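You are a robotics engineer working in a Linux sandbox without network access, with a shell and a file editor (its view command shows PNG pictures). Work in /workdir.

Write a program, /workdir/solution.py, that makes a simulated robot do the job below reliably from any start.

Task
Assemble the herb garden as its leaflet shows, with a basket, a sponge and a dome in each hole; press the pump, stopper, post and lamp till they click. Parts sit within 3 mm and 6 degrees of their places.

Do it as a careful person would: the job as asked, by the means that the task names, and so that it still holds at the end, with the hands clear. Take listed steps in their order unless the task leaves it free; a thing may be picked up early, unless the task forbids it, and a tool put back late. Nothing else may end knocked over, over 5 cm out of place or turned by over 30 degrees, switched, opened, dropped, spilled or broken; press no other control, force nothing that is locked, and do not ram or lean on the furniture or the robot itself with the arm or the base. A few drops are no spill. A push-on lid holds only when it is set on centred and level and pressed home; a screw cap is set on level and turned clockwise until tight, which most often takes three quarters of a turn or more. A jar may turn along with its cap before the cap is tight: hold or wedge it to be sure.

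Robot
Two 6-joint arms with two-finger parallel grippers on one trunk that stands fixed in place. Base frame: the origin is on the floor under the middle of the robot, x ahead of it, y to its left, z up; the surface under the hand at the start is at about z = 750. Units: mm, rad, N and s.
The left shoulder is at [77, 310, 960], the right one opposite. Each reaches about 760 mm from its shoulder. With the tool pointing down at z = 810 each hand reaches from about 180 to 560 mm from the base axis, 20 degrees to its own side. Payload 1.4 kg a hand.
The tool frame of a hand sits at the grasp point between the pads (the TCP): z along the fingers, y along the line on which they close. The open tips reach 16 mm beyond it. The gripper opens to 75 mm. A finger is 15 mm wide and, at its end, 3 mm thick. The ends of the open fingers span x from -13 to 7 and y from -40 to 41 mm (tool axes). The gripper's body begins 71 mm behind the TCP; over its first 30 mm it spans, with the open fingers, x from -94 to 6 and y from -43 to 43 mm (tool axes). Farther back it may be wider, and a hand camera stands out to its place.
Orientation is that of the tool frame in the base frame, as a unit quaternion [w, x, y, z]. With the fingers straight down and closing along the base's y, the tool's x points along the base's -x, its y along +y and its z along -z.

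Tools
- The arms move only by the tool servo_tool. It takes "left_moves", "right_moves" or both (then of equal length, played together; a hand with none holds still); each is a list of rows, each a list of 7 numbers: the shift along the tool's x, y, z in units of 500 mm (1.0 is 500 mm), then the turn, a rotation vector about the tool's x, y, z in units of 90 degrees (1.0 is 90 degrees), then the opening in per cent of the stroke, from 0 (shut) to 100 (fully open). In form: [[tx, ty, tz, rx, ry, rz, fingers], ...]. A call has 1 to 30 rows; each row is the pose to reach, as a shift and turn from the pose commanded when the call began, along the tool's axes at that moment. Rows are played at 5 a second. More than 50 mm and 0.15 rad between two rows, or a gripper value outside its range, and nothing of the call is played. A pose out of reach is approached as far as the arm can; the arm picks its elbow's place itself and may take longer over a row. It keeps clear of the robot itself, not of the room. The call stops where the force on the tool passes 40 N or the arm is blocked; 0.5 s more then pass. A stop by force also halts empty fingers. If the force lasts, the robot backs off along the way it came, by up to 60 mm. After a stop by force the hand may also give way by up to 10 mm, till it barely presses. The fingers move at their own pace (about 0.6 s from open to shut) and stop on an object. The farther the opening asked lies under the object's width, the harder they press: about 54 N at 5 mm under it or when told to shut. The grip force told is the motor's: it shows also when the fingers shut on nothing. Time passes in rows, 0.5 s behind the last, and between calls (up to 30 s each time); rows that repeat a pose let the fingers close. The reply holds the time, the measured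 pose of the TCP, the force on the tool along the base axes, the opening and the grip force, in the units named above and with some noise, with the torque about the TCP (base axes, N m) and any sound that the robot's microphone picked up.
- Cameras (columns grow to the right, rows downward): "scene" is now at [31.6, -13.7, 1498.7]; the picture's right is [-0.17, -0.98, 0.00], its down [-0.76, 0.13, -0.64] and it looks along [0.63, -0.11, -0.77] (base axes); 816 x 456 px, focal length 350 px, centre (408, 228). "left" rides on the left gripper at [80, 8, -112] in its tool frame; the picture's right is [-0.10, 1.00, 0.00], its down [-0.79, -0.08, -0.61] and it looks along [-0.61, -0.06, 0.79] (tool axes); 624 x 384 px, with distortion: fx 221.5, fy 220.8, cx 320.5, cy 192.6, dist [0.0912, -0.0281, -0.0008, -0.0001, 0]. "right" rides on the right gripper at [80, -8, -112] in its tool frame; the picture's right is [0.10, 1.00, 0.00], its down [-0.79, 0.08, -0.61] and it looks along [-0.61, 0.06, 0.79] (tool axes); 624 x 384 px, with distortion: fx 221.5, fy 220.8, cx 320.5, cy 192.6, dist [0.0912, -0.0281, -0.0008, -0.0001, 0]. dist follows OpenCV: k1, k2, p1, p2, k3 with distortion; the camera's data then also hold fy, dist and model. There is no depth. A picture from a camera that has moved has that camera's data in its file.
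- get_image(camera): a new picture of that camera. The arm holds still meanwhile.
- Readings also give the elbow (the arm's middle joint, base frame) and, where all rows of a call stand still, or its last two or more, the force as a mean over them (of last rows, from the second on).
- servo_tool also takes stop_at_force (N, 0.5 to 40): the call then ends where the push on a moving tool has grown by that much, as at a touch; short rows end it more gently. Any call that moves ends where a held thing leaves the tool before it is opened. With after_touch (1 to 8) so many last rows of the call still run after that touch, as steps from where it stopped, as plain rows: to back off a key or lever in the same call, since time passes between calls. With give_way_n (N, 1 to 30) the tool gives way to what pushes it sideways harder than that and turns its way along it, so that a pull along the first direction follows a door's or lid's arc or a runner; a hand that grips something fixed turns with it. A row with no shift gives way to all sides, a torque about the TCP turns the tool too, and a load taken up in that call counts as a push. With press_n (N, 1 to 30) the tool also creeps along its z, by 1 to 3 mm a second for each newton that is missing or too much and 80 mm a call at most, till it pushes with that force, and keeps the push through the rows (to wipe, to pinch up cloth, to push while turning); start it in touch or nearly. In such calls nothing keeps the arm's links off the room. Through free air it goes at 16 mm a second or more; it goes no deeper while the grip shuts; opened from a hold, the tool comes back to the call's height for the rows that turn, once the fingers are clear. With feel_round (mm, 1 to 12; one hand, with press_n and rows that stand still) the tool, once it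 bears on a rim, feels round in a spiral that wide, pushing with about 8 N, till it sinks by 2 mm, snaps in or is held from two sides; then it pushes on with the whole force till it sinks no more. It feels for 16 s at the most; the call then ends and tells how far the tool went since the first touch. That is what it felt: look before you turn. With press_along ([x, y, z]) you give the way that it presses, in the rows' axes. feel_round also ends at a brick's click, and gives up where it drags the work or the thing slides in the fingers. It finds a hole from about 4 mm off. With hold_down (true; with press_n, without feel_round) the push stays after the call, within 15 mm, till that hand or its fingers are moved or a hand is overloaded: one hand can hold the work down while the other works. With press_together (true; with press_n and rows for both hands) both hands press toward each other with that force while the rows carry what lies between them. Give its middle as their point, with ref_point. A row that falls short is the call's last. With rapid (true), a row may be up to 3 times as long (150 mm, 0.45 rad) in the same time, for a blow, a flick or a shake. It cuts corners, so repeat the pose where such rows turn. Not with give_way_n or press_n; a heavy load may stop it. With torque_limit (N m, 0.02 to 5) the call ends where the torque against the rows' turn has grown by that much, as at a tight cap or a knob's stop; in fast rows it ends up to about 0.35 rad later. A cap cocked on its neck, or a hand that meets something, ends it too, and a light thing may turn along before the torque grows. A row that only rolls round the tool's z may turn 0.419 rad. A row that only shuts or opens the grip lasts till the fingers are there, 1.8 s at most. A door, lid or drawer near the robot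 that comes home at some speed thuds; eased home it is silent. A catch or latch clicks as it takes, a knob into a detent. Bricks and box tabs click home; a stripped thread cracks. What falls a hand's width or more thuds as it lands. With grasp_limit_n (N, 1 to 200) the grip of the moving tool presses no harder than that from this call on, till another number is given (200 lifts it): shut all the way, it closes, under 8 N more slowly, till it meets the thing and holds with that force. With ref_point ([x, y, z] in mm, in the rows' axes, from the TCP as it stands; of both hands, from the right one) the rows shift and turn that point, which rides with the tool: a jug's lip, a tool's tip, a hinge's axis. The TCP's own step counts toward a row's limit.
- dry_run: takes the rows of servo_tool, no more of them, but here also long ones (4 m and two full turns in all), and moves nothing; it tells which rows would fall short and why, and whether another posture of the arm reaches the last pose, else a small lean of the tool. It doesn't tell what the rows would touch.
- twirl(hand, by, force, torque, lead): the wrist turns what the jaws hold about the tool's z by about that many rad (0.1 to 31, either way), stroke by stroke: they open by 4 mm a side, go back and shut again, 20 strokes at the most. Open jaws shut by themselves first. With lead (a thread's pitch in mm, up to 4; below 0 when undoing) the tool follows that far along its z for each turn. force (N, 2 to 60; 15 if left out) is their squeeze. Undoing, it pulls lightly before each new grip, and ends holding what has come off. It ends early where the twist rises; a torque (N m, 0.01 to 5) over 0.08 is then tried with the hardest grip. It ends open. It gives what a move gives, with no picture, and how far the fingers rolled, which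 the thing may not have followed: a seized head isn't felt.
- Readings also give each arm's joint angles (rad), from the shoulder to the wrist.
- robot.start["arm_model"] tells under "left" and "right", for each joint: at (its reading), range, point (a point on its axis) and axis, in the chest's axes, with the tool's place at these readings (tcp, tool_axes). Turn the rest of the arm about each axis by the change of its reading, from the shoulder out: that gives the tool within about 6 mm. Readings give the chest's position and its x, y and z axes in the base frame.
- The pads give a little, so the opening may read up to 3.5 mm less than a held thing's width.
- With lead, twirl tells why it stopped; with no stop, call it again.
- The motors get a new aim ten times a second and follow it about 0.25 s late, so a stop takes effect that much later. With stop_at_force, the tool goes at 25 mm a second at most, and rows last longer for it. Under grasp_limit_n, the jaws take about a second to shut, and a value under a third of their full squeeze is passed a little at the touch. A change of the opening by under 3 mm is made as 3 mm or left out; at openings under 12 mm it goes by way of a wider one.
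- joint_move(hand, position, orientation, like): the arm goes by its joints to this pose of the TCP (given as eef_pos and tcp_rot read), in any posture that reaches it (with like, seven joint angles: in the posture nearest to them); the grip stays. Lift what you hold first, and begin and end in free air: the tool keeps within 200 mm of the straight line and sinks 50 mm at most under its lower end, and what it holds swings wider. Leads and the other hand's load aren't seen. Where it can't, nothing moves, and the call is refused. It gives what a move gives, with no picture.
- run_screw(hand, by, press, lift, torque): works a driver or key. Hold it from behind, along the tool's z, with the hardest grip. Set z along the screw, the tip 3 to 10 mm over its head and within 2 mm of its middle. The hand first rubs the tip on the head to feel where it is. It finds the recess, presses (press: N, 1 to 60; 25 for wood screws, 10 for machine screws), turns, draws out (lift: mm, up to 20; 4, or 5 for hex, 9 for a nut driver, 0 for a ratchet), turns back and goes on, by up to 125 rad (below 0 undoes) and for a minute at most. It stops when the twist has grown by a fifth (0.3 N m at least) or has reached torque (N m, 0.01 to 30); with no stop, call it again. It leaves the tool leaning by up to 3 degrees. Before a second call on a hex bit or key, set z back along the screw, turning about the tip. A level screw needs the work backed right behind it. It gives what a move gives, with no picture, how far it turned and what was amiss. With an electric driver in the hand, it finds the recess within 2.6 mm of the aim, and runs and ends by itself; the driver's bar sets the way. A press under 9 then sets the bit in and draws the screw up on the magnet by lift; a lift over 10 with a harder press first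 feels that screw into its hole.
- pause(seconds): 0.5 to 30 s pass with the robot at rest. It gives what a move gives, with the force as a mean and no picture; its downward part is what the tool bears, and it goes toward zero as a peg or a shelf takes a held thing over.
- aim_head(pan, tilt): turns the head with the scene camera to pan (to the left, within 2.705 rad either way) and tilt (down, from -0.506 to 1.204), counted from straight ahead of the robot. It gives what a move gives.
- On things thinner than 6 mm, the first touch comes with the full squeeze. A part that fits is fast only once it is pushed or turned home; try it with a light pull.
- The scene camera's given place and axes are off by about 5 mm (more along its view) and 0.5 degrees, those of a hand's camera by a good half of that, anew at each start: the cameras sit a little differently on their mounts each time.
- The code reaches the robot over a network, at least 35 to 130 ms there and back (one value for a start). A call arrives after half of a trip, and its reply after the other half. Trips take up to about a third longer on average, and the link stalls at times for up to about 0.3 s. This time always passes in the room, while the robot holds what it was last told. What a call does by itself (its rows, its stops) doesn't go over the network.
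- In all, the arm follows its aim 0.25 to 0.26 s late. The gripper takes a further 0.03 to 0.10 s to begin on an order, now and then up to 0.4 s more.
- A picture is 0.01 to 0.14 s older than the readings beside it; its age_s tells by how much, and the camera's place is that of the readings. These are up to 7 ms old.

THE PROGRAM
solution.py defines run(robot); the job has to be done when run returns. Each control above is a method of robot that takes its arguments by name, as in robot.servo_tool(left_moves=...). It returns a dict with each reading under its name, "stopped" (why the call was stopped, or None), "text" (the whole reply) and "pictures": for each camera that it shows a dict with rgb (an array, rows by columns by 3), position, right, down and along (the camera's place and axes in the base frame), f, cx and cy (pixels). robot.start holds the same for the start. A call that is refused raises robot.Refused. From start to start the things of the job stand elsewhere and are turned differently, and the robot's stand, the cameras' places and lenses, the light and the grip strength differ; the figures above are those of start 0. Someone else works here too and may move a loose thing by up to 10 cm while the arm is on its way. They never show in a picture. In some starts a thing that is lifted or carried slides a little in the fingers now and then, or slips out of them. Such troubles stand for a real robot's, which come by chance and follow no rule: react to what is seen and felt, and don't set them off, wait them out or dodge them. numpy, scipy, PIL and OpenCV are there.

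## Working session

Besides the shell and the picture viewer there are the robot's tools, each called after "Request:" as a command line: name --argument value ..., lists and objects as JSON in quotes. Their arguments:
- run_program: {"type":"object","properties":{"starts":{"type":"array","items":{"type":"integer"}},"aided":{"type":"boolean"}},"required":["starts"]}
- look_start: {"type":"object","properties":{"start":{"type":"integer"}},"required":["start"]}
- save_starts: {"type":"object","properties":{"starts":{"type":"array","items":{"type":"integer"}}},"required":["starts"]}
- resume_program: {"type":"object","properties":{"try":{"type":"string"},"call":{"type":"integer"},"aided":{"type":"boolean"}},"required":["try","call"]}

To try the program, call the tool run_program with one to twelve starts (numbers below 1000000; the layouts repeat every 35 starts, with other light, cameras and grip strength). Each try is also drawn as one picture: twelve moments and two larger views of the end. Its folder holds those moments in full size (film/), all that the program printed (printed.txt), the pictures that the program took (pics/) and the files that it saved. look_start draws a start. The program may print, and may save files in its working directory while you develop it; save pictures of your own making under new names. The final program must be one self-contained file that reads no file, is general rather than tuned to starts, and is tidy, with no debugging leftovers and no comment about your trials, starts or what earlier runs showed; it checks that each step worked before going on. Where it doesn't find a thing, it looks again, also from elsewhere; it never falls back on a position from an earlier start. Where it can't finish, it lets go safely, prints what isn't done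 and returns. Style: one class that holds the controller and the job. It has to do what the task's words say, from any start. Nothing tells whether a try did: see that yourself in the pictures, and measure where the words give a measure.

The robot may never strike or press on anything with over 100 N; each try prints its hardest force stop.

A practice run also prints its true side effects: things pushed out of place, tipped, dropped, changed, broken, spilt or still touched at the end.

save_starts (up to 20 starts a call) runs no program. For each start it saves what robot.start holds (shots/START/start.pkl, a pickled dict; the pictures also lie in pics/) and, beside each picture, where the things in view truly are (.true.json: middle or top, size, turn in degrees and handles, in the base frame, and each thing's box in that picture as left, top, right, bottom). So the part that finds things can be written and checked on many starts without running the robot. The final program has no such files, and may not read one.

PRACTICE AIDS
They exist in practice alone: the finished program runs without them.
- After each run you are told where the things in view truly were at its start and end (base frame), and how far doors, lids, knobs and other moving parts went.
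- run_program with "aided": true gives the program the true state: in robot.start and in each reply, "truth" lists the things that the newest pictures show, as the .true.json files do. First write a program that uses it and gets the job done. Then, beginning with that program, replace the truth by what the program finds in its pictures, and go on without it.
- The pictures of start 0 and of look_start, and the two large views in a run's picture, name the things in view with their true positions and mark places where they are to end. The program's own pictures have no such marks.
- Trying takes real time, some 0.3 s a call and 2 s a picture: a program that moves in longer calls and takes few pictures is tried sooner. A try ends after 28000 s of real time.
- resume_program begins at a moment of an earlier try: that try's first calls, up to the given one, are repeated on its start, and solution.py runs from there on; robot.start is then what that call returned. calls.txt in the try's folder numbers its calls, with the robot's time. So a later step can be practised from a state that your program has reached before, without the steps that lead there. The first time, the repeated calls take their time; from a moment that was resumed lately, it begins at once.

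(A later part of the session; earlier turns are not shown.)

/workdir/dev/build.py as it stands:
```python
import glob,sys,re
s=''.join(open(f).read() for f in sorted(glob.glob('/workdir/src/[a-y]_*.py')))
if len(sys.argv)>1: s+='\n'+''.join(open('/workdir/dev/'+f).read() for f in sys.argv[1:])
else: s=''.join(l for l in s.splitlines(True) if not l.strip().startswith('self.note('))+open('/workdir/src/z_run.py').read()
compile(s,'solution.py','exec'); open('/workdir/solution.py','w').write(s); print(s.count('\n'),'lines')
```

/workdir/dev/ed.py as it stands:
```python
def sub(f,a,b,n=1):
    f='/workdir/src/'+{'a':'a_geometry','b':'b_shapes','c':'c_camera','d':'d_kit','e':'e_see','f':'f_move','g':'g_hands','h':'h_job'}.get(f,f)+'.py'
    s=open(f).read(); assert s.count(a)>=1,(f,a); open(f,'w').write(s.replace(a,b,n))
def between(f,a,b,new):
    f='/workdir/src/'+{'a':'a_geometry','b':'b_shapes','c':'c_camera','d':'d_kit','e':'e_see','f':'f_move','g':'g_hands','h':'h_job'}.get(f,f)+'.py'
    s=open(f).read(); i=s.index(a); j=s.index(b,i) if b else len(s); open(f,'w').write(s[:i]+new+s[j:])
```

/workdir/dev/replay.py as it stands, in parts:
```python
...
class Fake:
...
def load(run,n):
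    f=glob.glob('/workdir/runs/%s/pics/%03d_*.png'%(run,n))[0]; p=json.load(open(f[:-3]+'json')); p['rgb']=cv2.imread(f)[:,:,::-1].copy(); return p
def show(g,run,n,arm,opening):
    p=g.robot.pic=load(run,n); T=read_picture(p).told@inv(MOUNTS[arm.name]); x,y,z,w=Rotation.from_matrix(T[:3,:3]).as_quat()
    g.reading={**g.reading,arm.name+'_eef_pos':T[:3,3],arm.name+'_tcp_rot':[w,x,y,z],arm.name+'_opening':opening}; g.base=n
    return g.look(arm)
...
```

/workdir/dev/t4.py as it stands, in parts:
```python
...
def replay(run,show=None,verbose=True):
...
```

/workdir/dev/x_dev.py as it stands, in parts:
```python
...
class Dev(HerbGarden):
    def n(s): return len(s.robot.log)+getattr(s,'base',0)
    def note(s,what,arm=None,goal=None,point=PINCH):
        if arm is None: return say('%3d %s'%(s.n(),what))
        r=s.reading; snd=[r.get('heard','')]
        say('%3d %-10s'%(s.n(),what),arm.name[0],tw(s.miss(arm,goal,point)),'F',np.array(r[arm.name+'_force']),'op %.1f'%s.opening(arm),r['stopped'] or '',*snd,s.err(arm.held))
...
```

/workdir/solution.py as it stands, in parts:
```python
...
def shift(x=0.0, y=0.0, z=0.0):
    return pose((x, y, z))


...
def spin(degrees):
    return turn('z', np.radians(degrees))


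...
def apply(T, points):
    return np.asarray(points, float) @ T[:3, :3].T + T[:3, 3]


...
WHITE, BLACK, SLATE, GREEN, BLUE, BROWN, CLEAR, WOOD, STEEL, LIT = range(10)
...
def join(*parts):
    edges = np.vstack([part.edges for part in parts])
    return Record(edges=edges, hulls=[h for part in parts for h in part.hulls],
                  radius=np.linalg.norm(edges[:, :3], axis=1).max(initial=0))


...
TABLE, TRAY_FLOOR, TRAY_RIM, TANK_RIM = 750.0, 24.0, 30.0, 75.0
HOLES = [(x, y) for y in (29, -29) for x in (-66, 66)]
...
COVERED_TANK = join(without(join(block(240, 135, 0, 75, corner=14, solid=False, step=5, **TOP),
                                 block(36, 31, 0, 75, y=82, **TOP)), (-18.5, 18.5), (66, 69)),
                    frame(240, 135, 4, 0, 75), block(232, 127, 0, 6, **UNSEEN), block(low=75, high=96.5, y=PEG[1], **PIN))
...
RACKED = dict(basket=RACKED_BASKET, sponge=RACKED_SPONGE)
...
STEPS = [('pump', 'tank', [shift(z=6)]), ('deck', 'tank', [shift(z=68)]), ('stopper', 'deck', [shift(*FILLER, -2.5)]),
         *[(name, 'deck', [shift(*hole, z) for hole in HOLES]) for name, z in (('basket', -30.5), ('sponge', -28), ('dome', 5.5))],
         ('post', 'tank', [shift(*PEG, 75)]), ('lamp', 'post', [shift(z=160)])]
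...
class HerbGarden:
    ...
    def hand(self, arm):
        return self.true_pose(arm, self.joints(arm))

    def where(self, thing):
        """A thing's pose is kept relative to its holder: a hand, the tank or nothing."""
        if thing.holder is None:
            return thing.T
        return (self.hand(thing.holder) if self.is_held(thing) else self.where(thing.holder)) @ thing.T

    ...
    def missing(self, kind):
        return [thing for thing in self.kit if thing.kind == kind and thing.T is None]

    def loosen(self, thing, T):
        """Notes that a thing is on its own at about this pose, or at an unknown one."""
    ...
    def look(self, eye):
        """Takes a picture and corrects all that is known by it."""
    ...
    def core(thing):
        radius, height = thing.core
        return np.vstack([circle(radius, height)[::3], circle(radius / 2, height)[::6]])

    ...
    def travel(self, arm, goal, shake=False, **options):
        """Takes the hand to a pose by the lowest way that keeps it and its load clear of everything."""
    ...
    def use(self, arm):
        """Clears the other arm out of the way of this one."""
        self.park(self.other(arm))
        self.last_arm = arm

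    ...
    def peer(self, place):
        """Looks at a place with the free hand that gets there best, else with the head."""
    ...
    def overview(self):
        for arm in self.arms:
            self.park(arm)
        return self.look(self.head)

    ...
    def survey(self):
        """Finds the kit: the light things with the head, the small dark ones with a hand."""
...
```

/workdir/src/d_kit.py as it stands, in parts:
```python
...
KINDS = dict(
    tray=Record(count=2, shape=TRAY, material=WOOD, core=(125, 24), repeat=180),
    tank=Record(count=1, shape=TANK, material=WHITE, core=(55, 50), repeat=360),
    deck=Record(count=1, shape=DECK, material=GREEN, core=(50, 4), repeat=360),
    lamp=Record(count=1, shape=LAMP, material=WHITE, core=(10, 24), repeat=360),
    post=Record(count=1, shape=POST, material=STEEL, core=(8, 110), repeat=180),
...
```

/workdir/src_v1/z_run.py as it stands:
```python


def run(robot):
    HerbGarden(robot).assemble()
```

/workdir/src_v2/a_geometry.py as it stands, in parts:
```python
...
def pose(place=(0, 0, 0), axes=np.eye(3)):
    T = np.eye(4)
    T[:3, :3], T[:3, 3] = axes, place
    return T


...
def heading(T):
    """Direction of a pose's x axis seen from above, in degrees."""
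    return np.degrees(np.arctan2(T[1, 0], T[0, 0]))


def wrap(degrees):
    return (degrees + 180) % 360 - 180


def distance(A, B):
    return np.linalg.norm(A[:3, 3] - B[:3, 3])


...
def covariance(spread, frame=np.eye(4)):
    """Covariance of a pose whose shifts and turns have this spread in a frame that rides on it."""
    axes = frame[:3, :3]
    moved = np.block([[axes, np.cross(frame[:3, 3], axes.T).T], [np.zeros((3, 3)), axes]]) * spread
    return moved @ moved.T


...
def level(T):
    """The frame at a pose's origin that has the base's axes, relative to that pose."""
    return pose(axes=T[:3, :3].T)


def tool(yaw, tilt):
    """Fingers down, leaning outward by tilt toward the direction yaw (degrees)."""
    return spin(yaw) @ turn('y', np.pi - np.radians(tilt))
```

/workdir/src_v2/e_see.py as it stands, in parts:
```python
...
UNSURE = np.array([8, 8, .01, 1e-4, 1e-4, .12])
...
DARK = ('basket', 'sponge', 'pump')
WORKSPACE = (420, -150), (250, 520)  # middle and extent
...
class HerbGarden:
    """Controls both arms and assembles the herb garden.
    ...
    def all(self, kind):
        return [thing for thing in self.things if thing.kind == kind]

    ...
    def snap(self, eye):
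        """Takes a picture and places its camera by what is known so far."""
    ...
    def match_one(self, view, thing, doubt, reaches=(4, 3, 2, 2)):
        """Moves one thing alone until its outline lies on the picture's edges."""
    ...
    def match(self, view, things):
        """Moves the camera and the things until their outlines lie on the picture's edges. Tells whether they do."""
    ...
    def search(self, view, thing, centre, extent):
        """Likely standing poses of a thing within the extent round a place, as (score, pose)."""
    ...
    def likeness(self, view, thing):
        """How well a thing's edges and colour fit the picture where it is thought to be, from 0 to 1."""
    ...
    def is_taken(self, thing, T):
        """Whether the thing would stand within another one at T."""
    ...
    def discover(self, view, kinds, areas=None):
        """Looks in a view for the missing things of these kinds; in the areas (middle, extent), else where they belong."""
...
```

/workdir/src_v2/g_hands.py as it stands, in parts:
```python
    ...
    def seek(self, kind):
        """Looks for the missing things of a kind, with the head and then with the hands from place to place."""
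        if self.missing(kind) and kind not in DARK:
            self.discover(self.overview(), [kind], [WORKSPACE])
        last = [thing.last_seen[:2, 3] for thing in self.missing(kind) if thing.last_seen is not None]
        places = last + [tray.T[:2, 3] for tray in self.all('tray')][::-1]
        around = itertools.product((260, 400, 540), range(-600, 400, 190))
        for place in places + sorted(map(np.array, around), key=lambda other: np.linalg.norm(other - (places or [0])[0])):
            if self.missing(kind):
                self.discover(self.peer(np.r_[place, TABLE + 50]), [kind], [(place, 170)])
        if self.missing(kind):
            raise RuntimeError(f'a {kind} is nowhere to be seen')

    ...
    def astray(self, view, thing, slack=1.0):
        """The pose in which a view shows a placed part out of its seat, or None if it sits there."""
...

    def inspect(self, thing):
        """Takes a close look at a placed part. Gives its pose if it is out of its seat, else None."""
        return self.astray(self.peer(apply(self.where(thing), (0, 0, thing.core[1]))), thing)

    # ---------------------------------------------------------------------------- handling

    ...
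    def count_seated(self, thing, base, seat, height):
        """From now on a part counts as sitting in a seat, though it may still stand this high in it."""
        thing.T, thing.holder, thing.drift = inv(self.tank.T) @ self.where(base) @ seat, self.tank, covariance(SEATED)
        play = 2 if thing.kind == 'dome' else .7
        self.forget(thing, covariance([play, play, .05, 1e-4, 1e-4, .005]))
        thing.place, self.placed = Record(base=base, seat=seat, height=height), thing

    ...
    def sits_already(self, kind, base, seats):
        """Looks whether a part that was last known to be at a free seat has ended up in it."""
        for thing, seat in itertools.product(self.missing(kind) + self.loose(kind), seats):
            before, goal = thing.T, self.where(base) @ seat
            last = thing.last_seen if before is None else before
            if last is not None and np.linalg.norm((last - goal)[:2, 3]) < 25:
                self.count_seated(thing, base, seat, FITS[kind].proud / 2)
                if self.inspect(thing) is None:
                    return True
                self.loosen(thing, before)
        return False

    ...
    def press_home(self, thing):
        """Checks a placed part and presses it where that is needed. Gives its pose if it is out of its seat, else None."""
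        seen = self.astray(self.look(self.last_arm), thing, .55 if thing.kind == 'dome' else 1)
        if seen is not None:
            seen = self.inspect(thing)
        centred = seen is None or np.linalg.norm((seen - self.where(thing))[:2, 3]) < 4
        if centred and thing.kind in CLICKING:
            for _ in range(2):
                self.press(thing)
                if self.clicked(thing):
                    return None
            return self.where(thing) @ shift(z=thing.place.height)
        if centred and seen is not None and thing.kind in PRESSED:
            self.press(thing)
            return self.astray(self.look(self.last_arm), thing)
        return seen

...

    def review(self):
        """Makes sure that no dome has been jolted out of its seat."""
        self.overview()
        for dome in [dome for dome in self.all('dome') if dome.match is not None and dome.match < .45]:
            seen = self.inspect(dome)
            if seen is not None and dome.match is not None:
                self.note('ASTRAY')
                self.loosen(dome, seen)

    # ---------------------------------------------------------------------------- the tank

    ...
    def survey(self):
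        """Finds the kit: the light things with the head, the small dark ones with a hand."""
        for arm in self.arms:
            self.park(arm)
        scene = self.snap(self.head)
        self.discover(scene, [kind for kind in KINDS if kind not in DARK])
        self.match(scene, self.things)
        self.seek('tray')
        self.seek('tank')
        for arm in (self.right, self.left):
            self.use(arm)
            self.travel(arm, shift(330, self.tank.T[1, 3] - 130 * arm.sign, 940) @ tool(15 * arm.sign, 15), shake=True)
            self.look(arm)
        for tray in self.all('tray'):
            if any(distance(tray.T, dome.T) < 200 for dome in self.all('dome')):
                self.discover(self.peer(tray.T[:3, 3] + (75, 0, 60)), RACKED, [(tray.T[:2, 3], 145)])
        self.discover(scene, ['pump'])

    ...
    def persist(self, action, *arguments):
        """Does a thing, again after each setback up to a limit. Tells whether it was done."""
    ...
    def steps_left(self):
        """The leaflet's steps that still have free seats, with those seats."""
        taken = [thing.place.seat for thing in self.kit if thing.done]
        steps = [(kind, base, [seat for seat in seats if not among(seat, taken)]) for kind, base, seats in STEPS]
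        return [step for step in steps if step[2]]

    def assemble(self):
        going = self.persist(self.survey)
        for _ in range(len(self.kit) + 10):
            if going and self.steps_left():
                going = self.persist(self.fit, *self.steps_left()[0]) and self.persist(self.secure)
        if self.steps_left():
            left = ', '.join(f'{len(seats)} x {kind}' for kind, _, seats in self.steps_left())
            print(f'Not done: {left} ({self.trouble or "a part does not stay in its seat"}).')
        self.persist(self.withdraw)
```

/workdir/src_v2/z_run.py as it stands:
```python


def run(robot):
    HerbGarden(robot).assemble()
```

```bash
cd /workdir/dev; cat > ps2.py <<'EOF'
# post scores in a run's survey views, with the post taken as missing
import sys
exec(open('/workdir/dev/replay.py').read().split("if __name__")[0])
from multiprocessing import Pool
start=pickle.load(open('/workdir/runs/030_start221/log.pkl','rb'))[0]
def parked(g):
    for arm in g.arms:
        T=pose((150, -560 * arm.sign, 1010)) @ tool(-60 * arm.sign, 8); x,y,z,w=Rotation.from_matrix(T[:3,:3]).as_quat()
        g.reading={**g.reading,arm.name+'_eef_pos':T[:3,3],arm.name+'_tcp_rot':[w,x,y,z]}
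def best(g,view,post,areas):
    keep=post.T; post.T=None; c=[e for a in areas for e in g.search(view,post,*a)]; tried=[]; out=[]
    for _,T in sorted(c,key=first,reverse=True):
        if any(distance(T,o)<15 and abs(wrap(heading(T)-heading(o)))<25 for o in tried) or g.is_taken(post,T): continue
        tried.append(T); post.T=T; g.match_one(view,post,covariance(UNSURE,level(T))); out.append((g.likeness(view,post),post.T[:2,3].round(),round(heading(post.T))))
        if len(tried)==5: break
    post.T=keep; return '%.2f %s %d'%max(out,key=first) if out else 'none'
def one(d):
    R=os.path.basename(d); g=HerbGarden(Fake(dict(start))); parked(g)
    fs=[os.path.basename(f) for f in sorted(glob.glob(d+'/pics/*.png')) if not os.path.basename(f).startswith('000')]
    g.robot.pic=load(R,int(fs[0][:3])); scene=g.snap(g.head); g.discover(scene,[k for k in KINDS if k not in DARK]); g.match(scene,g.things)
    post=[t for t in g.kit if t.kind=='post'][0]; s=R+' head '+str(None if post.T is None else post.T[:2,3].round()); post.T=None
    s+=' all '+best(g,scene,post,[WORKSPACE])
    for f in [f for f in fs if 'scene' not in f][:3 if '229' in R else 2]:
        arm=g.left if 'left' in f else g.right; parked(g); v=show(g,R,int(f[:3]),arm,75)
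        s+=' | %s %s'%(f[:5],best(g,v,post,[(t.T[:2,3],145) for t in g.all('tray')]))
    return s
if __name__=='__main__':
    with Pool(2) as p:
        for l in p.imap(one,sorted(sum([glob.glob('/workdir/runs/'+a+'*') for a in sys.argv[1:]],[]))): print(l,flush=True)
EOF
OMP_NUM_THREADS=1 timeout 570 python3 ps2.py 031
```

```text
031_start224 head [ 551. -318.] all 0.71 [ 550. -317.] 31 | 007_r 0.35 [466. 110.] 157 | 011_l 0.51 [ 501. -257.] 110
031_start225 head [ 547. -412.] all 0.71 [ 547. -412.] 90 | 007_r 0.34 [ 568. -358.] 140 | 012_l 0.55 [ 550. -415.] 170
031_start226 head [ 490. -375.] all 0.68 [ 490. -375.] 91 | 007_r 0.53 [ 487. -373.] 30 | 012_l 0.39 [483.  62.] 140
031_start227 head [ 456. -315.] all 0.62 [ 456. -315.] 20 | 007_r 0.54 [ 459. -318.] 0 | 011_l 0.48 [ 454. -311.] 73
031_start228 head [ 556. -358.] all 0.73 [ 556. -358.] 99 | 007_r 0.61 [ 552. -358.] 109 | 011_l 0.40 [ 556. -360.] 70
031_start229 head None all 0.50 [291.  18.] -1 | 008_l 0.54 [ 498. -357.] 11 | 012_r 0.60 [ 508. -357.] 99 | 016_l 0.53 [ 498. -361.] 12
031_start230 head [ 505. -309.] all 0.70 [ 505. -309.] 100 | 007_r 0.44 [ 388. -243.] 173 | 011_l 0.38 [ 527. -354.] 110
031_start231 head [ 548. -410.] all 0.72 [ 548. -410.] 98 | 007_r 0.69 [ 555. -413.] 121 | 012_l 0.59 [ 552. -416.] 29
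031_start232 head [ 508. -307.] all 0.69 [ 508. -307.] 100 | 007_r 0.30 [ 530. -260.] 40 | 011_l 0.56 [ 508. -308.] 1
031_start233 head [ 485. -331.] all 0.70 [ 485. -331.] 90 | 007_r 0.74 [ 512. -332.] 110 | 012_l 0.31 [526.  99.] 31
031_start234 head [ 491. -369.] all 0.48 [281.   9.] 172 | 007_r 0.45 [ 517. -330.] 160 | 012_l 0.42 [ 495. -371.] 60
031_start235 head [ 549. -409.] all 0.73 [ 549. -409.] 90 | 007_r 0.00 [ 579. -362.] 170 | 012_l 0.35 [550. 118.] 110
```

```bash
cd /workdir/dev; cat > x_3.py <<'EOF'
def job(g):
    g.survey()
    post=[t for t in g.kit if t.kind=='post'][0]; print('survey post',None if post.T is None else (post.T[:2,3],heading(post.T)))
    tray=min(g.all('tray'),key=lambda t:t.T[1,3])
    for off in ((75,0,60),(75,0,120),(0,0,50),(110,0,110)):
        post.T=None; v=g.peer(tray.T[:3,3]+off); g.discover(v,['post'],[(tray.T[:2,3],145)])
        print(off,g.n(),v.eye.name,None if post.T is None else '%.2f %s %.0f'%(post.match,post.T[:2,3],heading(post.T)))
    print([(t['centre'],t['yaw']) for t in g.robot.truth or [] if 'post' in t['name']])
    g.overview()
EOF
python3 build.py x_dev.py x_3.py
```

```text
1715 lines
```

Request:
run_program --starts '[229,234,227,216]' --aided true

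```text
start 229: the program ran to its end; ended at 148 s after 42 calls; force stops 0; side effects: none; picture: runs/035_start229/film.png
truly, at the start (base frame, mm): garden tank middle [430.0, -166.0, 798.0], turned -175.0 degrees; planting deck middle [298.0, -445.0, 787.0], turned -90.0 degrees; net basket middle [500.0, 271.0, 798.0], turned -90.0 degrees; seed sponge middle [428.0, 271.0, 802.0], turned -90.0 degrees; sprouting dome middle [352.0, 273.0, 792.0], turned -90.0 degrees; net basket middle [500.0, 200.0, 798.0], turned -90.0 degrees; seed sponge middle [428.0, 200.0, 802.0], turned -90.0 degrees; sprouting dome middle [352.0, 201.0, 792.0], turned -90.0 degrees; net basket middle [500.0, 129.0, 798.0], turned -90.0 degrees; seed sponge middle [428.0, 129.0, 802.0], turned -90.0 degrees; sprouting dome middle [352.0, 129.0, 792.0], turned -90.0 degrees; net basket middle [500.0, 58.0, 798.0], turned -90.0 degrees; seed sponge middle [428.0, 58.0, 802.0], turned -90.0 degrees; sprouting dome middle [352.0, 56.0, 792.0], turned -90.0 degrees; water pump middle [270.0, 95.0, 795.0], turned -90.0 degrees; filler stopper middle [270.0, 205.0, 784.0], turned -90.0 degrees
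truly, at the end (base frame, mm): garden tank middle [430.0, -166.0, 798.0], turned -175.0 degrees; planting deck middle [298.0, -445.0, 787.0], turned -90.0 degrees; net basket middle [500.0, 271.0, 798.0], turned -90.0 degrees; seed sponge middle [428.0, 271.0, 802.0], turned -90.0 degrees; sprouting dome middle [352.0, 273.0, 792.0], turned -90.0 degrees; net basket middle [500.0, 200.0, 798.0], turned -90.0 degrees; seed sponge middle [428.0, 200.0, 802.0], turned -90.0 degrees; sprouting dome middle [352.0, 201.0, 792.0], turned -90.0 degrees; net basket middle [500.0, 129.0, 798.0], turned -90.0 degrees; seed sponge middle [428.0, 129.0, 802.0], turned -90.0 degrees; sprouting dome middle [352.0, 129.0, 792.0], turned -90.0 degrees; net basket middle [500.0, 58.0, 798.0], turned -90.0 degrees; seed sponge middle [428.0, 58.0, 802.0], turned -90.0 degrees; sprouting dome middle [352.0, 56.0, 792.0], turned -90.0 degrees; water pump middle [270.0, 95.0, 795.0], turned -90.0 degrees; filler stopper middle [270.0, 205.0, 784.0], turned -90.0 degrees
survey post (array([ 499.5, -359.4]), np.float64(15.741086179816273))
(75, 0, 60) 34 right 0.51 [ 497.8 -358.7] -3
(75, 0, 120) 36 right 0.64 [ 498.5 -360.1] 89
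(0, 0, 50) 38 right 0.61 [ 497.7 -358.5] 100
(110, 0, 110) 40 right 0.60 [ 498.7 -360. ] 89
[]

start 234: the program ran to its end; ended at 72 s after 22 calls; force stops 0; side effects: none; picture: runs/035_start234/film.png
truly, at the start (base frame, mm): garden tank middle [423.0, -153.0, 798.0], turned -91.0 degrees; planting deck middle [298.0, -445.0, 787.0], turned -90.0 degrees; net basket middle [500.0, 271.0, 798.0], turned -90.0 degrees; seed sponge middle [428.0, 271.0, 802.0], turned -90.0 degrees; sprouting dome middle [352.0, 273.0, 792.0], turned -90.0 degrees; net basket middle [500.0, 200.0, 798.0], turned -90.0 degrees; seed sponge middle [428.0, 200.0, 802.0], turned -90.0 degrees; sprouting dome middle [352.0, 201.0, 792.0], turned -90.0 degrees; net basket middle [500.0, 129.0, 798.0], turned -90.0 degrees; seed sponge middle [428.0, 129.0, 802.0], turned -90.0 degrees; sprouting dome middle [352.0, 129.0, 792.0], turned -90.0 degrees; net basket middle [500.0, 58.0, 798.0], turned -90.0 degrees; seed sponge middle [428.0, 58.0, 802.0], turned -90.0 degrees; sprouting dome middle [352.0, 56.0, 792.0], turned -90.0 degrees; water pump middle [270.0, 95.0, 795.0], turned -90.0 degrees; filler stopper middle [270.0, 205.0, 784.0], turned -90.0 degrees
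truly, at the end (base frame, mm): garden tank middle [423.0, -153.0, 798.0], turned -91.0 degrees; planting deck middle [298.0, -445.0, 787.0], turned -90.0 degrees; net basket middle [500.0, 271.0, 798.0], turned -90.0 degrees; seed sponge middle [428.0, 271.0, 802.0], turned -90.0 degrees; sprouting dome middle [352.0, 273.0, 792.0], turned -90.0 degrees; net basket middle [500.0, 200.0, 798.0], turned -90.0 degrees; seed sponge middle [428.0, 200.0, 802.0], turned -90.0 degrees; sprouting dome middle [352.0, 201.0, 792.0], turned -90.0 degrees; net basket middle [500.0, 129.0, 798.0], turned -90.0 degrees; seed sponge middle [428.0, 129.0, 802.0], turned -90.0 degrees; sprouting dome middle [352.0, 129.0, 792.0], turned -90.0 degrees; net basket middle [500.0, 58.0, 798.0], turned -90.0 degrees; seed sponge middle [428.0, 58.0, 802.0], turned -90.0 degrees; sprouting dome middle [352.0, 56.0, 792.0], turned -90.0 degrees; water pump middle [270.0, 95.0, 795.0], turned -90.0 degrees; filler stopper middle [270.0, 205.0, 784.0], turned -90.0 degrees
survey post (array([ 492. , -367.7]), np.float64(91.50922958629339))
(75, 0, 60) 14 right 0.50 [ 495.1 -366. ] -4
(75, 0, 120) 16 right 0.53 [ 493.  -368.5] 157
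(0, 0, 50) 18 right 0.58 [ 499.8 -365.6] 99
(110, 0, 110) 20 right 0.51 [ 489.8 -368.3] 88
[]

start 227: the program ran to its end; ended at 73 s after 21 calls; force stops 0; side effects: none; picture: runs/035_start227/film.png
truly, at the start (base frame, mm): garden tank middle [396.0, -92.0, 798.0], turned -97.0 degrees; planting deck middle [248.0, -395.0, 787.0], turned -90.0 degrees; net basket middle [450.0, 321.0, 798.0], turned -90.0 degrees; seed sponge middle [378.0, 321.0, 802.0], turned -90.0 degrees; sprouting dome middle [302.0, 324.0, 792.0], turned -90.0 degrees; net basket middle [450.0, 250.0, 798.0], turned -90.0 degrees; seed sponge middle [378.0, 250.0, 802.0], turned -90.0 degrees; sprouting dome middle [302.0, 251.0, 792.0], turned -90.0 degrees; net basket middle [450.0, 179.0, 798.0], turned -90.0 degrees; seed sponge middle [378.0, 179.0, 802.0], turned -90.0 degrees; sprouting dome middle [302.0, 179.0, 792.0], turned -90.0 degrees; net basket middle [450.0, 108.0, 798.0], turned -90.0 degrees; seed sponge middle [378.0, 108.0, 802.0], turned -90.0 degrees; sprouting dome middle [302.0, 106.0, 792.0], turned -90.0 degrees; water pump middle [220.0, 145.0, 795.0], turned -90.0 degrees; filler stopper middle [220.0, 255.0, 784.0], turned -90.0 degrees
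truly, at the end (base frame, mm): garden tank middle [396.0, -92.0, 798.0], turned -97.0 degrees; planting deck middle [248.0, -395.0, 787.0], turned -90.0 degrees; net basket middle [450.0, 321.0, 798.0], turned -90.0 degrees; seed sponge middle [378.0, 321.0, 802.0], turned -90.0 degrees; sprouting dome middle [302.0, 324.0, 792.0], turned -90.0 degrees; net basket middle [450.0, 250.0, 798.0], turned -90.0 degrees; seed sponge middle [378.0, 250.0, 802.0], turned -90.0 degrees; sprouting dome middle [302.0, 251.0, 792.0], turned -90.0 degrees; net basket middle [450.0, 179.0, 798.0], turned -90.0 degrees; seed sponge middle [378.0, 179.0, 802.0], turned -90.0 degrees; sprouting dome middle [302.0, 179.0, 792.0], turned -90.0 degrees; net basket middle [450.0, 108.0, 798.0], turned -90.0 degrees; seed sponge middle [378.0, 108.0, 802.0], turned -90.0 degrees; sprouting dome middle [302.0, 106.0, 792.0], turned -90.0 degrees; water pump middle [220.0, 145.0, 795.0], turned -90.0 degrees; filler stopper middle [220.0, 255.0, 784.0], turned -90.0 degrees
survey post (array([ 455.7, -313.9]), np.float64(15.402309390635962))
(75, 0, 60) 13 right 0.58 [ 458.8 -310.3] 1
(75, 0, 120) 15 right 0.57 [ 455.3 -313.5] 90
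(0, 0, 50) 17 right None
(110, 0, 110) 19 right 0.57 [ 454.6 -314. ] 84
[]

start 216: the program ran to its end; ended at 73 s after 22 calls; force stops 0; side effects: none; picture: runs/035_start216/film.png
truly, at the start (base frame, mm): garden tank middle [519.0, -204.0, 798.0], turned -79.0 degrees; planting deck middle [398.0, -495.0, 787.0], turned -90.0 degrees; net basket middle [600.0, 221.0, 798.0], turned -90.0 degrees; seed sponge middle [528.0, 221.0, 802.0], turned -90.0 degrees; sprouting dome middle [452.0, 223.0, 792.0], turned -90.0 degrees; net basket middle [600.0, 150.0, 798.0], turned -90.0 degrees; seed sponge middle [528.0, 150.0, 802.0], turned -90.0 degrees; sprouting dome middle [452.0, 151.0, 792.0], turned -90.0 degrees; net basket middle [600.0, 79.0, 798.0], turned -90.0 degrees; seed sponge middle [528.0, 79.0, 802.0], turned -90.0 degrees; sprouting dome middle [452.0, 79.0, 792.0], turned -90.0 degrees; net basket middle [600.0, 8.0, 798.0], turned -90.0 degrees; seed sponge middle [528.0, 8.0, 802.0], turned -90.0 degrees; sprouting dome middle [452.0, 6.0, 792.0], turned -90.0 degrees; water pump middle [370.0, 45.0, 795.0], turned -90.0 degrees; filler stopper middle [370.0, 155.0, 784.0], turned -90.0 degrees
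truly, at the end (base frame, mm): garden tank middle [519.0, -204.0, 798.0], turned -79.0 degrees; planting deck middle [398.0, -495.0, 787.0], turned -90.0 degrees; net basket middle [600.0, 221.0, 798.0], turned -90.0 degrees; seed sponge middle [528.0, 221.0, 802.0], turned -90.0 degrees; sprouting dome middle [452.0, 223.0, 792.0], turned -90.0 degrees; net basket middle [600.0, 150.0, 798.0], turned -90.0 degrees; seed sponge middle [528.0, 150.0, 802.0], turned -90.0 degrees; sprouting dome middle [452.0, 151.0, 792.0], turned -90.0 degrees; net basket middle [600.0, 79.0, 798.0], turned -90.0 degrees; seed sponge middle [528.0, 79.0, 802.0], turned -90.0 degrees; sprouting dome middle [452.0, 79.0, 792.0], turned -90.0 degrees; net basket middle [600.0, 8.0, 798.0], turned -90.0 degrees; seed sponge middle [528.0, 8.0, 802.0], turned -90.0 degrees; sprouting dome middle [452.0, 6.0, 792.0], turned -90.0 degrees; water pump middle [370.0, 45.0, 795.0], turned -90.0 degrees; filler stopper middle [370.0, 155.0, 784.0], turned -90.0 degrees
survey post (array([ 606.3, -414.6]), np.float64(94.86135674432023))
(75, 0, 60) 14 right 0.77 [ 614.7 -414.6] 84
(75, 0, 120) 16 right 0.74 [ 604.4 -414.4] 88
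(0, 0, 50) 18 right 0.69 [ 608.1 -414.6] 168
(110, 0, 110) 20 right 0.69 [ 603.4 -413.6] 97
[]
```

```bash
cd /workdir; grep -n "self.note" src/*.py | cut -c1-220; cat runs/02[1-4]_*/dev.txt runs/030_*/dev.txt | grep -i "sits\|astray\|check" | grep dome | head -5
```

```text
src/e_see.py:337:        self.note('post slide %.1f step %.2f' % (slide, steps.max()))
src/e_see.py:352:                self.note_grip(eye)
src/g_hands.py:135:        self.note('confirm %s %.2f' % (thing.kind, self.likeness(view, thing)))
src/g_hands.py:171:        self.note('seated %s %.2f -> %.2f %s %s aside %.1f' % (thing.kind, self.likeness(view, thing), likeness, off[:3], np.degrees(off[3:]), aside))
src/g_hands.py:194:        self.note('down', arm, goal)
src/g_hands.py:203:        self.note_grip(arm)
src/g_hands.py:237:            self.note('hover', arm, self.seat_pose(arm, x, y, fit.hover), thing.T)
src/g_hands.py:248:            self.note('in %d' % z, arm, goal, thing.T)
src/g_hands.py:258:            self.note('centred', arm, self.seat_pose(arm), thing.T)
src/g_hands.py:317:            self.note('press %d' % force, arm, goal, point)
src/g_hands.py:321:        self.note('eased', arm, goal, point)
src/g_hands.py:360:            self.note('ASTRAY')
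src/g_hands.py:375:                self.note('ASTRAY')
src/g_hands.py:415:            self.note('slide %s %d/%d' % (plan.arm.name, len(plan.way), len(way)))
src/g_hands.py:421:                self.note('slid', arm, goal, tank.T)
src/g_hands.py:492:                self.note('SETBACK %s' % error)
```

```bash
cd /workdir; for k in dome sponge basket; do echo "$k: refitted likeness histogram"; cat runs/02[2-4]_*/dev.txt runs/030_*/dev.txt | grep "seated $k" | awk '{printf "%.1f\n", int($6*10)/10}' | sort | uniq -c | tr '\n' ' '; echo; done; echo; for d in runs/02[2-4]_* runs/030_*; do grep -H -A1 "seated dome" $d/dev.txt | paste - - - 2>/dev/null >/dev/null; grep -H "seated dome" $d/dev.txt | awk '$7<0.5 || $6<0.5 && $6>0' | cut -c6-130; done | head -30; echo; echo "head matches of seated domes under .45:"; for d in runs/02[2-4]_* runs/030_*; do grep -H " look s" $d/dev.txt | grep -o "^[^ ]* *[0-9]*\|do[0-3][0-9]\|do4[0-4]" | tr '\n' ' ' | sed 's/runs/\nruns/g' | grep " do" ; done | cut -c6-60 | head -30
```

```text
dome: refitted likeness histogram
      2 0.0       2 0.1       3 0.2       1 0.4       8 0.5      15 0.6      33 0.7     124 0.8      10 0.9 
sponge: refitted likeness histogram
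      1 0.4      52 0.5     132 0.6      51 0.7 
basket: refitted likeness histogram
     79 0.5     101 0.6      12 0.7 

024_start151/dev.txt:304 seated dome 0.44 -> 0.44 [-0.  0. -0.] [0. 0. 0.] aside 0.2
024_start159/dev.txt:368 seated dome 0.24 -> 0.24 [ 0. -0.  0.] [0. 0. 0.] aside 0.4
024_start159/dev.txt:377 seated dome 0.24 -> 0.24 [-0. -0.  0.] [0. 0. 0.] aside 0.5
024_start162/dev.txt:350 seated dome 0.23 -> 0.23 [0. 0. 0.] [0. 0. 0.] aside 1.2
024_start162/dev.txt:352 seated dome 0.09 -> 0.09 [-0. -0.  0.] [0. 0. 0.] aside 0.9
024_start162/dev.txt:362 seated dome 0.09 -> 0.09 [ 0. -0.  0.] [0. 0. 0.] aside 0.0
024_start162/dev.txt:364 seated dome 0.14 -> 0.14 [ 0. -0.  0.] [0. 0. 0.] aside 1.3
024_start162/dev.txt:374 seated dome 0.17 -> 0.17 [-0.  0. -0.] [0. 0. 0.] aside 0.5

head matches of seated domes under .45:
022_start132/dev.txt:518   do43 
023_start156/dev.txt:372   do04 
023_start156/dev.txt:378   do03 
023_start156/dev.txt:393   do04 
024_start159/dev.txt:366   do11 
024_start162/dev.txt:327   do01 do11 
024_start162/dev.txt:334   do02 do12 
024_start162/dev.txt:348   do07 do12 
024_start162/dev.txt:366   do09 
024_start162/dev.txt:521   do00 do01 
024_start162/dev.txt:537   do09 
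024_start162/dev.txt:558   do20 do06 do03 
```

```bash
cd /workdir/dev; grep -n "def review" -A10 ../src/g_hands.py; cat > e.py <<'EOF'
from ed import *
between('g','    def review(self):','    # ---------------------------------------------------------------------------- the tank','''    def stack(self, hole):
        """The parts that have been fitted in a hole, from the top down."""
        return [thing for kind in ('dome', 'sponge', 'basket') for thing in self.all(kind)
                if thing.done and tuple(thing.place.seat[:2, 3]) == hole]

    def review(self):
        """Makes sure that nothing has been jolted out of a hole. Where a part is gone, looks at the one under it too."""
        self.overview()
        for stack in [stack for stack in map(self.stack, HOLES) if stack and (stack[0].match or 1) < .45]:
            for thing in stack:
                view = self.close_look(thing)
                seen = self.astray(view, thing)
                if seen is None or thing.match is None:
                    break
                self.note('ASTRAY')
                self.loosen(thing, seen)
                if self.likeness(view, thing) > .35:
                    break
                self.loosen(thing, None)

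'''.replace("(stack[0].match or 1) < .45","stack[0].match is not None and stack[0].match < .45"))
between('g','    def inspect(self, thing):','    # ---------------------------------------------------------------------------- handling','''    def close_look(self, thing):
        return self.peer(apply(self.where(thing), (0, 0, thing.core[1])))

''')
sub('g','if self.inspect(thing) is None:','if self.astray(self.close_look(thing), thing) is None:')
sub('g','seen = self.inspect(thing)','seen = self.astray(self.close_look(thing), thing)')
sub('g','''        """Looks for the missing things of a kind, with the head and then with the hands from place to place."""
        if self.missing(kind) and kind not in DARK:
''','''        """Looks for the missing things of a kind: with the head unless it keeps erring, then with the hands from place to place."""
        if kind not in DARK and any(len(thing.mistaken) < 2 for thing in self.missing(kind)):
''')
sub('g','''        """Finds the kit: the light things with the head, the small dark ones with a hand."""''','''        """Finds the kit: the light things with the head, the small dark ones and an overlooked post with a hand."""''')
sub('g','''            if any(distance(tray.T, dome.T) < 200 for dome in self.all('dome')):
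                self.discover(self.peer(tray.T[:3, 3] + (75, 0, 60)), RACKED, [(tray.T[:2, 3], 145)])
''','''            areas = [(tray.T[:2, 3], 145)]
            if any(distance(tray.T, dome.T) < 200 for dome in self.all('dome')):
                self.discover(self.peer(tray.T[:3, 3] + (75, 0, 60)), RACKED, areas)
            elif self.missing('post'):
                self.discover(self.peer(tray.T[:3, 3] + (75, 0, 120)), ['post'], areas)
''')
between('g','    def assemble(self):',None,'''    def give_up(self):
        """Lets go, looks over what has been fitted and prints what is left."""
        reason = self.trouble or 'a part does not stay in its seat'
        if self.persist(self.withdraw):
            self.persist(self.review)
        left = ', '.join(f'{len(seats)} x {kind}' for kind, _, seats in self.steps_left())
        print(f'Not done: {left} ({reason}).')

    def assemble(self):
        going = self.persist(self.survey)
        for _ in range(len(self.kit) + 10):
            if going and self.steps_left():
                going = self.persist(self.fit, *self.steps_left()[0]) and self.persist(self.secure)
        if self.steps_left():
            self.give_up()
        self.persist(self.withdraw)
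''')
EOF
python3 e.py; python3 build.py; diff final_v2.py ../solution.py; grep -n "inspect" ../solution.py
cat > x_4.py <<'EOF'
# builds the state after the fourth dome from the pictures, then reviews and goes on
def job(g):
    g.overview(); scene=g.snap(g.head); g.discover(scene,['tray','lamp']); g.match(scene,g.things)
    t=g.tank; t.shape,t.material,t.core=COVERED_TANK,GREEN,(50,TANK_RIM)
    c=[x for x in g.robot.truth if 'tank' in x['name']][0]; g.loosen(t,shift(c['centre'][0],c['centre'][1],TABLE)@spin(c['yaw'])@shift(0,-15,0))
    for kind,base,seats in STEPS[:6]:
        for thing,seat in zip(g.missing(kind),seats):
            thing.shape=KINDS[kind].shape; g.count_seated(thing,g.all(base)[0],seat,0); thing.done=True
    g.clicks=2; g.look(g.head)
    for arm in (g.right,g.left):
        g.use(arm); g.travel(arm,shift(250,t.T[1,3]-130*arm.sign,960)@tool(15*arm.sign,15),shake=True,grip=75); g.look(arm)
    g.review(); print('after review',[(k,len(s)) for k,_,s in g.steps_left()])
    g.survey=lambda:None
    g.assemble(); g.overview()
EOF
python3 build.py x_dev.py x_4.py; grep -n "" ../runs/031_start229/calls.txt | sed -n 376,386p
```

```text
369:    def review(self):
370-        """Makes sure that no dome has been jolted out of its seat."""
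371-        self.overview()
372-        for dome in [dome for dome in self.all('dome') if dome.match is not None and dome.match < .45]:
373-            seen = self.inspect(dome)
374-            if seen is not None and dome.match is not None:
375-                self.note('ASTRAY')
376-                self.loosen(dome, seen)
377-
378-    # ---------------------------------------------------------------------------- the tank
379-
1627 lines
1216,1217c1216,1217
<         """Looks for the missing things of a kind, with the head and then with the hands from place to place."""
<         if self.missing(kind) and kind not in DARK:
---
>         """Looks for the missing things of a kind: with the head unless it keeps erring, then with the hands from place to place."""
>         if kind not in DARK and any(len(thing.mistaken) < 2 for thing in self.missing(kind)):
1269,1271c1269,1270
<     def inspect(self, thing):
<         """Takes a close look at a placed part. Gives its pose if it is out of its seat, else None."""
<         return self.astray(self.peer(apply(self.where(thing), (0, 0, thing.core[1]))), thing)
---
>     def close_look(self, thing):
>         return self.peer(apply(self.where(thing), (0, 0, thing.core[1])))
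1393c1392
<                 if self.inspect(thing) is None:
---
>                 if self.astray(self.close_look(thing), thing) is None:
1429c1428
<             seen = self.inspect(thing)
---
>             seen = self.astray(self.close_look(thing), thing)
1454a1454,1458
>     def stack(self, hole):
>         """The parts that have been fitted in a hole, from the top down."""
>         return [thing for kind in ('dome', 'sponge', 'basket') for thing in self.all(kind)
>                 if thing.done and tuple(thing.place.seat[:2, 3]) == hole]
> 
1456c1460
<         """Makes sure that no dome has been jolted out of its seat."""
---
>         """Makes sure that nothing has been jolted out of a hole. Where a part is gone, looks at the one under it too."""
1458,1461c1462,1471
<         for dome in [dome for dome in self.all('dome') if dome.match is not None and dome.match < .45]:
<             seen = self.inspect(dome)
<             if seen is not None and dome.match is not None:
<                 self.loosen(dome, seen)
---
>         for stack in [stack for stack in map(self.stack, HOLES) if stack and stack[0].match is not None and stack[0].match < .45]:
>             for thing in stack:
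>                 view = self.close_look(thing)
>                 seen = self.astray(view, thing)
>                 if seen is None or thing.match is None:
>                     break
>                 self.loosen(thing, seen)
>                 if self.likeness(view, thing) > .35:
>                     break
>                 self.loosen(thing, None)
1515c1525
<         """Finds the kit: the light things with the head, the small dark ones with a hand."""
---
>         """Finds the kit: the light things with the head, the small dark ones and an overlooked post with a hand."""
1527a1538
>             areas = [(tray.T[:2, 3], 145)]
1529c1540,1542
<                 self.discover(self.peer(tray.T[:3, 3] + (75, 0, 60)), RACKED, [(tray.T[:2, 3], 145)])
---
>                 self.discover(self.peer(tray.T[:3, 3] + (75, 0, 60)), RACKED, areas)
>             elif self.missing('post'):
>                 self.discover(self.peer(tray.T[:3, 3] + (75, 0, 120)), ['post'], areas)
1594a1608,1615
>     def give_up(self):
>         """Lets go, looks over what has been fitted and prints what is left."""
>         reason = self.trouble or 'a part does not stay in its seat'
>         if self.persist(self.withdraw):
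>             self.persist(self.review)
>         left = ', '.join(f'{len(seats)} x {kind}' for kind, _, seats in self.steps_left())
>         print(f'Not done: {left} ({reason}).')
> 
1601,1602c1622
<             left = ', '.join(f'{len(seats)} x {kind}' for kind, _, seats in self.steps_left())
<             print(f'Not done: {left} ({self.trouble or "a part does not stay in its seat"}).')
---
>             self.give_up()
1740 lines
376:376 824.9 s servo_tool
377:377 824.9 s get_image
378:378 829.1 s servo_tool
379:379 829.2 s get_image
380:380 831.2 s servo_tool
381:381 832.4 s servo_tool
382:382 834.2 s servo_tool
383:383 834.2 s get_image
384:384 839.6 s servo_tool
385:385 839.7 s get_image
386:386 846.4 s servo_tool
```

Request:
resume_program --try "031_start229" --call 385 --aided true

```text
start 229: the program ran to its end; ended at 1529 s after 304 calls; force stops 0; side effects: none; picture: runs/036_start229/film.png
truly, at the start (base frame, mm): garden tank middle [430.0, -166.0, 798.0], turned -175.0 degrees; planting deck middle [298.0, -445.0, 787.0], turned -90.0 degrees; net basket middle [500.0, 271.0, 798.0], turned -90.0 degrees; seed sponge middle [428.0, 271.0, 802.0], turned -90.0 degrees; sprouting dome middle [352.0, 273.0, 792.0], turned -90.0 degrees; net basket middle [500.0, 200.0, 798.0], turned -90.0 degrees; seed sponge middle [428.0, 200.0, 802.0], turned -90.0 degrees; sprouting dome middle [352.0, 201.0, 792.0], turned -90.0 degrees; net basket middle [500.0, 129.0, 798.0], turned -90.0 degrees; seed sponge middle [428.0, 129.0, 802.0], turned -90.0 degrees; sprouting dome middle [352.0, 129.0, 792.0], turned -90.0 degrees; net basket middle [500.0, 58.0, 798.0], turned -90.0 degrees; seed sponge middle [428.0, 58.0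, 802.0], turned -90.0 degrees; sprouting dome middle [352.0, 56.0, 792.0], turned -90.0 degrees; water pump middle [270.0, 95.0, 795.0], turned -90.0 degrees; filler stopper middle [270.0, 205.0, 784.0], turned -90.0 degrees
truly, at the end (base frame, mm): garden tank middle [293.0, -114.0, 798.0], turned -90.0 degrees; planting deck middle [278.0, -115.0, 831.0], turned -90.0 degrees; net basket middle [318.0, -82.0, 839.0], turned -39.0 degrees; seed sponge middle [319.0, -89.0, 839.0], turned 7.0 degrees; sprouting dome middle [380.0, -176.0, 768.0], turned -166.0 degrees; net basket middle [248.0, -48.0, 811.0], turned -143.0 degrees; seed sponge middle [249.0, -47.0, 818.0], turned -134.0 degrees; sprouting dome middle [248.0, -47.0, 841.0], turned -90.0 degrees; net basket middle [250.0, -181.0, 811.0], turned -141.0 degrees; seed sponge middle [250.0, -183.0, 818.0], turned -139.0 degrees; sprouting dome middle [308.0, -181.0, 841.0], turned -120.0 degrees; net basket middle [308.0, -181.0, 811.0], turned -124.0 degrees; seed sponge middle [309.0, -181.0, 817.0], turned -103.0 degrees; sprouting dome middle [249.0, -181.0, 841.0], turned -121.0 degrees; filler stopper middle [236.0, -115.0, 825.0], turned -60.0 degrees; lamp post middle [478.0, -250.0, 778.0], turned 180.0 degrees
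after review [('sponge', 1), ('dome', 1), ('post', 1), ('lamp', 1)]
Not done: 1 x basket, 1 x sponge, 1 x dome, 1 x post, 1 x lamp (a sponge is nowhere to be seen).
```

```bash
cd /workdir; cp dev/final_v2.py solution.py; d=runs/036_start229; grep -v "discover\|find .* none\| look " $d/dev.txt | cut -c1-150 | head -40; python3 - <<'EOF'
import pickle,numpy as np
st,log=pickle.load(open('/workdir/runs/036_start229/log.pkl','rb')); prev=None
for i,(n,k,c) in enumerate(log):
    p=[t for t in c.get('truth') or [] if 'post' in t['name']]
    if p and p[0]['centre']!=prev: prev=p[0]['centre']; print(i+1,n,prev,p[0]['tilt'])
    if 'right_eef_pos' in c and i<70: print('     ',i+1,[a for a in k if 'moves' in a],np.round(c['right_eef_pos']),np.round(c['left_eef_pos']),c.get('heard',''))
EOF
```

```text
  2  find tray 0.90 [384.2 173.7 750. ] 90/0
  2  find tray 0.86 [ 381.5 -438.4  750. ] 90/0
  2  find lamp 0.71 [ 507.1 -439.6  774. ] -90/0
 12 seated dome 0.07 -> 0.07 [0. 0. 0.] [0. 0. 0.] aside 0.1
    true seat-part ERR [59. -1.  0.]
 12 ASTRAY
 14 REFIT sponge 0.14 -> 0.39 [  4.0   7.5  -2.0 | -4.9  2.8 -3.7]
 14 seated sponge 0.14 -> 0.39 [ 4.   7.5 -2. ] [-4.9  2.8 -3.7] aside 0.1
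    true seat-part ERR [-12.  41. -22.]
 14 ASTRAY
 14 PLAN sponge right at [312.6 -46.8 788.2] to [308.7 -44.9 790. ] yaw 11 -> 45 tilt 4 6 aside 8 1.7s
 17 confirm sponge 0.11
 17 SETBACK the sponge is not where it was
 22 seated sponge 0.14 -> 0.14 [ 0. -0.  0.] [0. 0. 0.] aside 0.0
    true seat-part ERR [-11.8  41.  -22. ]
 27  find sponge 0.46 [ 539.7 -380.9  774. ] -0/0
 27 PLAN sponge right at [ 539.7 -380.9  774. ] to [307.8 -45.  790. ] yaw -0 -> 60 tilt 24 24 aside 0 0.2s
 29 confirm sponge 0.11
 29 SETBACK the sponge is not where it was
 83 SETBACK a sponge is nowhere to be seen
136 SETBACK a sponge is nowhere to be seen
189 SETBACK a sponge is nowhere to be seen
242 SETBACK a sponge is nowhere to be seen
295 SETBACK a sponge is nowhere to be seen
302 seated basket 0.13 -> 0.13 [0. 0. 0.] [0. 0. 0.] aside 1.2
    true seat-part ERR [-11.6  34.  -28.1]
302 ASTRAY
1 get_image [498.0, -365.0, 865.0] 0
      4 ['right_moves'] [ 247. -240.  961.] [ 158.  567. 1010.] 
      6 ['right_moves'] [ 146. -559. 1011.] [ 157.  567. 1010.] 
      7 ['left_moves'] [ 146. -559. 1011.] [243.  16. 961.] 
      9 ['left_moves'] [ 146. -559. 1011.] [ 151.  564. 1006.] 
      11 ['left_moves'] [ 146. -560. 1011.] [ 268.    4. 1018.] 
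      13 ['left_moves'] [ 146. -560. 1011.] [2.690e+02 1.000e+00 1.004e+03] 
      15 ['left_moves'] [ 146. -560. 1011.] [ 154.  565. 1008.] 
      16 ['right_moves'] [315. -44. 890.] [ 154.  565. 1008.] 
      18 ['right_moves'] [315. -44. 890.] [ 154.  565. 1008.] 
      19 ['right_moves'] [315. -44. 890.] [ 154.  565. 1008.] 
      20 ['right_moves'] [ 148. -564. 1005.] [ 154.  565. 1008.] 
      21 ['left_moves'] [ 148. -564. 1005.] [ 269.    2. 1004.] 
      23 ['left_moves'] [ 148. -564. 1005.] [286. -26. 979.] 
      25 ['left_moves'] [ 147. -564. 1006.] [ 155.  568. 1011.] 
      26 ['right_moves'] [ 347. -431.  979.] [ 155.  568. 1011.] 
28 servo_tool [478.0, -250.0, 778.0] 105
      28 ['right_moves'] [ 534. -384.  872.] [ 155.  568. 1010.] 
      30 ['right_moves'] [ 534. -384.  872.] [ 155.  567. 1010.] 
      31 ['right_moves'] [ 534. -384.  872.] [ 155.  567. 1010.] 
      32 ['right_moves'] [ 533. -385.  899.] [ 155.  567. 1010.] 
      33 ['right_moves'] [ 479. -374.  961.] [ 155.  567. 1010.] 
      35 ['right_moves'] [ 351. -432.  972.] [ 154.  567. 1010.] 
      37 ['right_moves'] [ 144. -563. 1004.] [ 154.  567. 1010.] 
      38 ['left_moves'] [ 144. -563. 1004.] [352. 176. 979.] 
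      40 ['left_moves'] [ 144. -563. 1004.] [ 152.  561. 1007.] 
      41 ['right_moves'] [ 468. -399.  967.] [ 151.  562. 1007.] 
      43 ['right_moves'] [ 371. -404.  973.] [ 151.  562. 1007.] 
      45 ['right_moves'] [ 474. -234.  968.] [ 151.  562. 1007.] 
      47 ['right_moves'] [ 371. -231.  972.] [ 151.  562. 1007.] 
      49 ['right_moves'] [ 454. -548.  952.] [ 151.  562. 1007.] 
      51 ['right_moves'] [ 355. -560.  963.] [ 151.  562. 1007.] 
      53 ['right_moves'] [ 226. -430.  976.] [ 151.  562. 1008.] 
      55 ['right_moves'] [ 147. -563. 1009.] [ 151.  562. 1008.] 
      56 ['left_moves'] [ 147. -564. 1009.] [ 222. -134.  955.] 
      58 ['left_moves'] [ 147. -564. 1009.] [457.  17. 960.] 
      60 ['left_moves'] [ 147. -564. 1009.] [ 153.  567. 1011.] 
      61 ['right_moves'] [ 237. -573.  975.] [ 153.  566. 1011.] 
      63 ['right_moves'] [377. -55. 977.] [ 152.  566. 1011.] 
      65 ['right_moves'] [ 148. -570. 1006.] [ 152.  566. 1011.] 
      66 ['left_moves'] [ 147. -570. 1006.] [241.  -1. 976.] 
      68 ['left_moves'] [ 147. -569. 1006.] [476. 173. 969.] 
      70 ['left_moves'] [ 147. -569. 1006.] [375. 168. 974.] 
```

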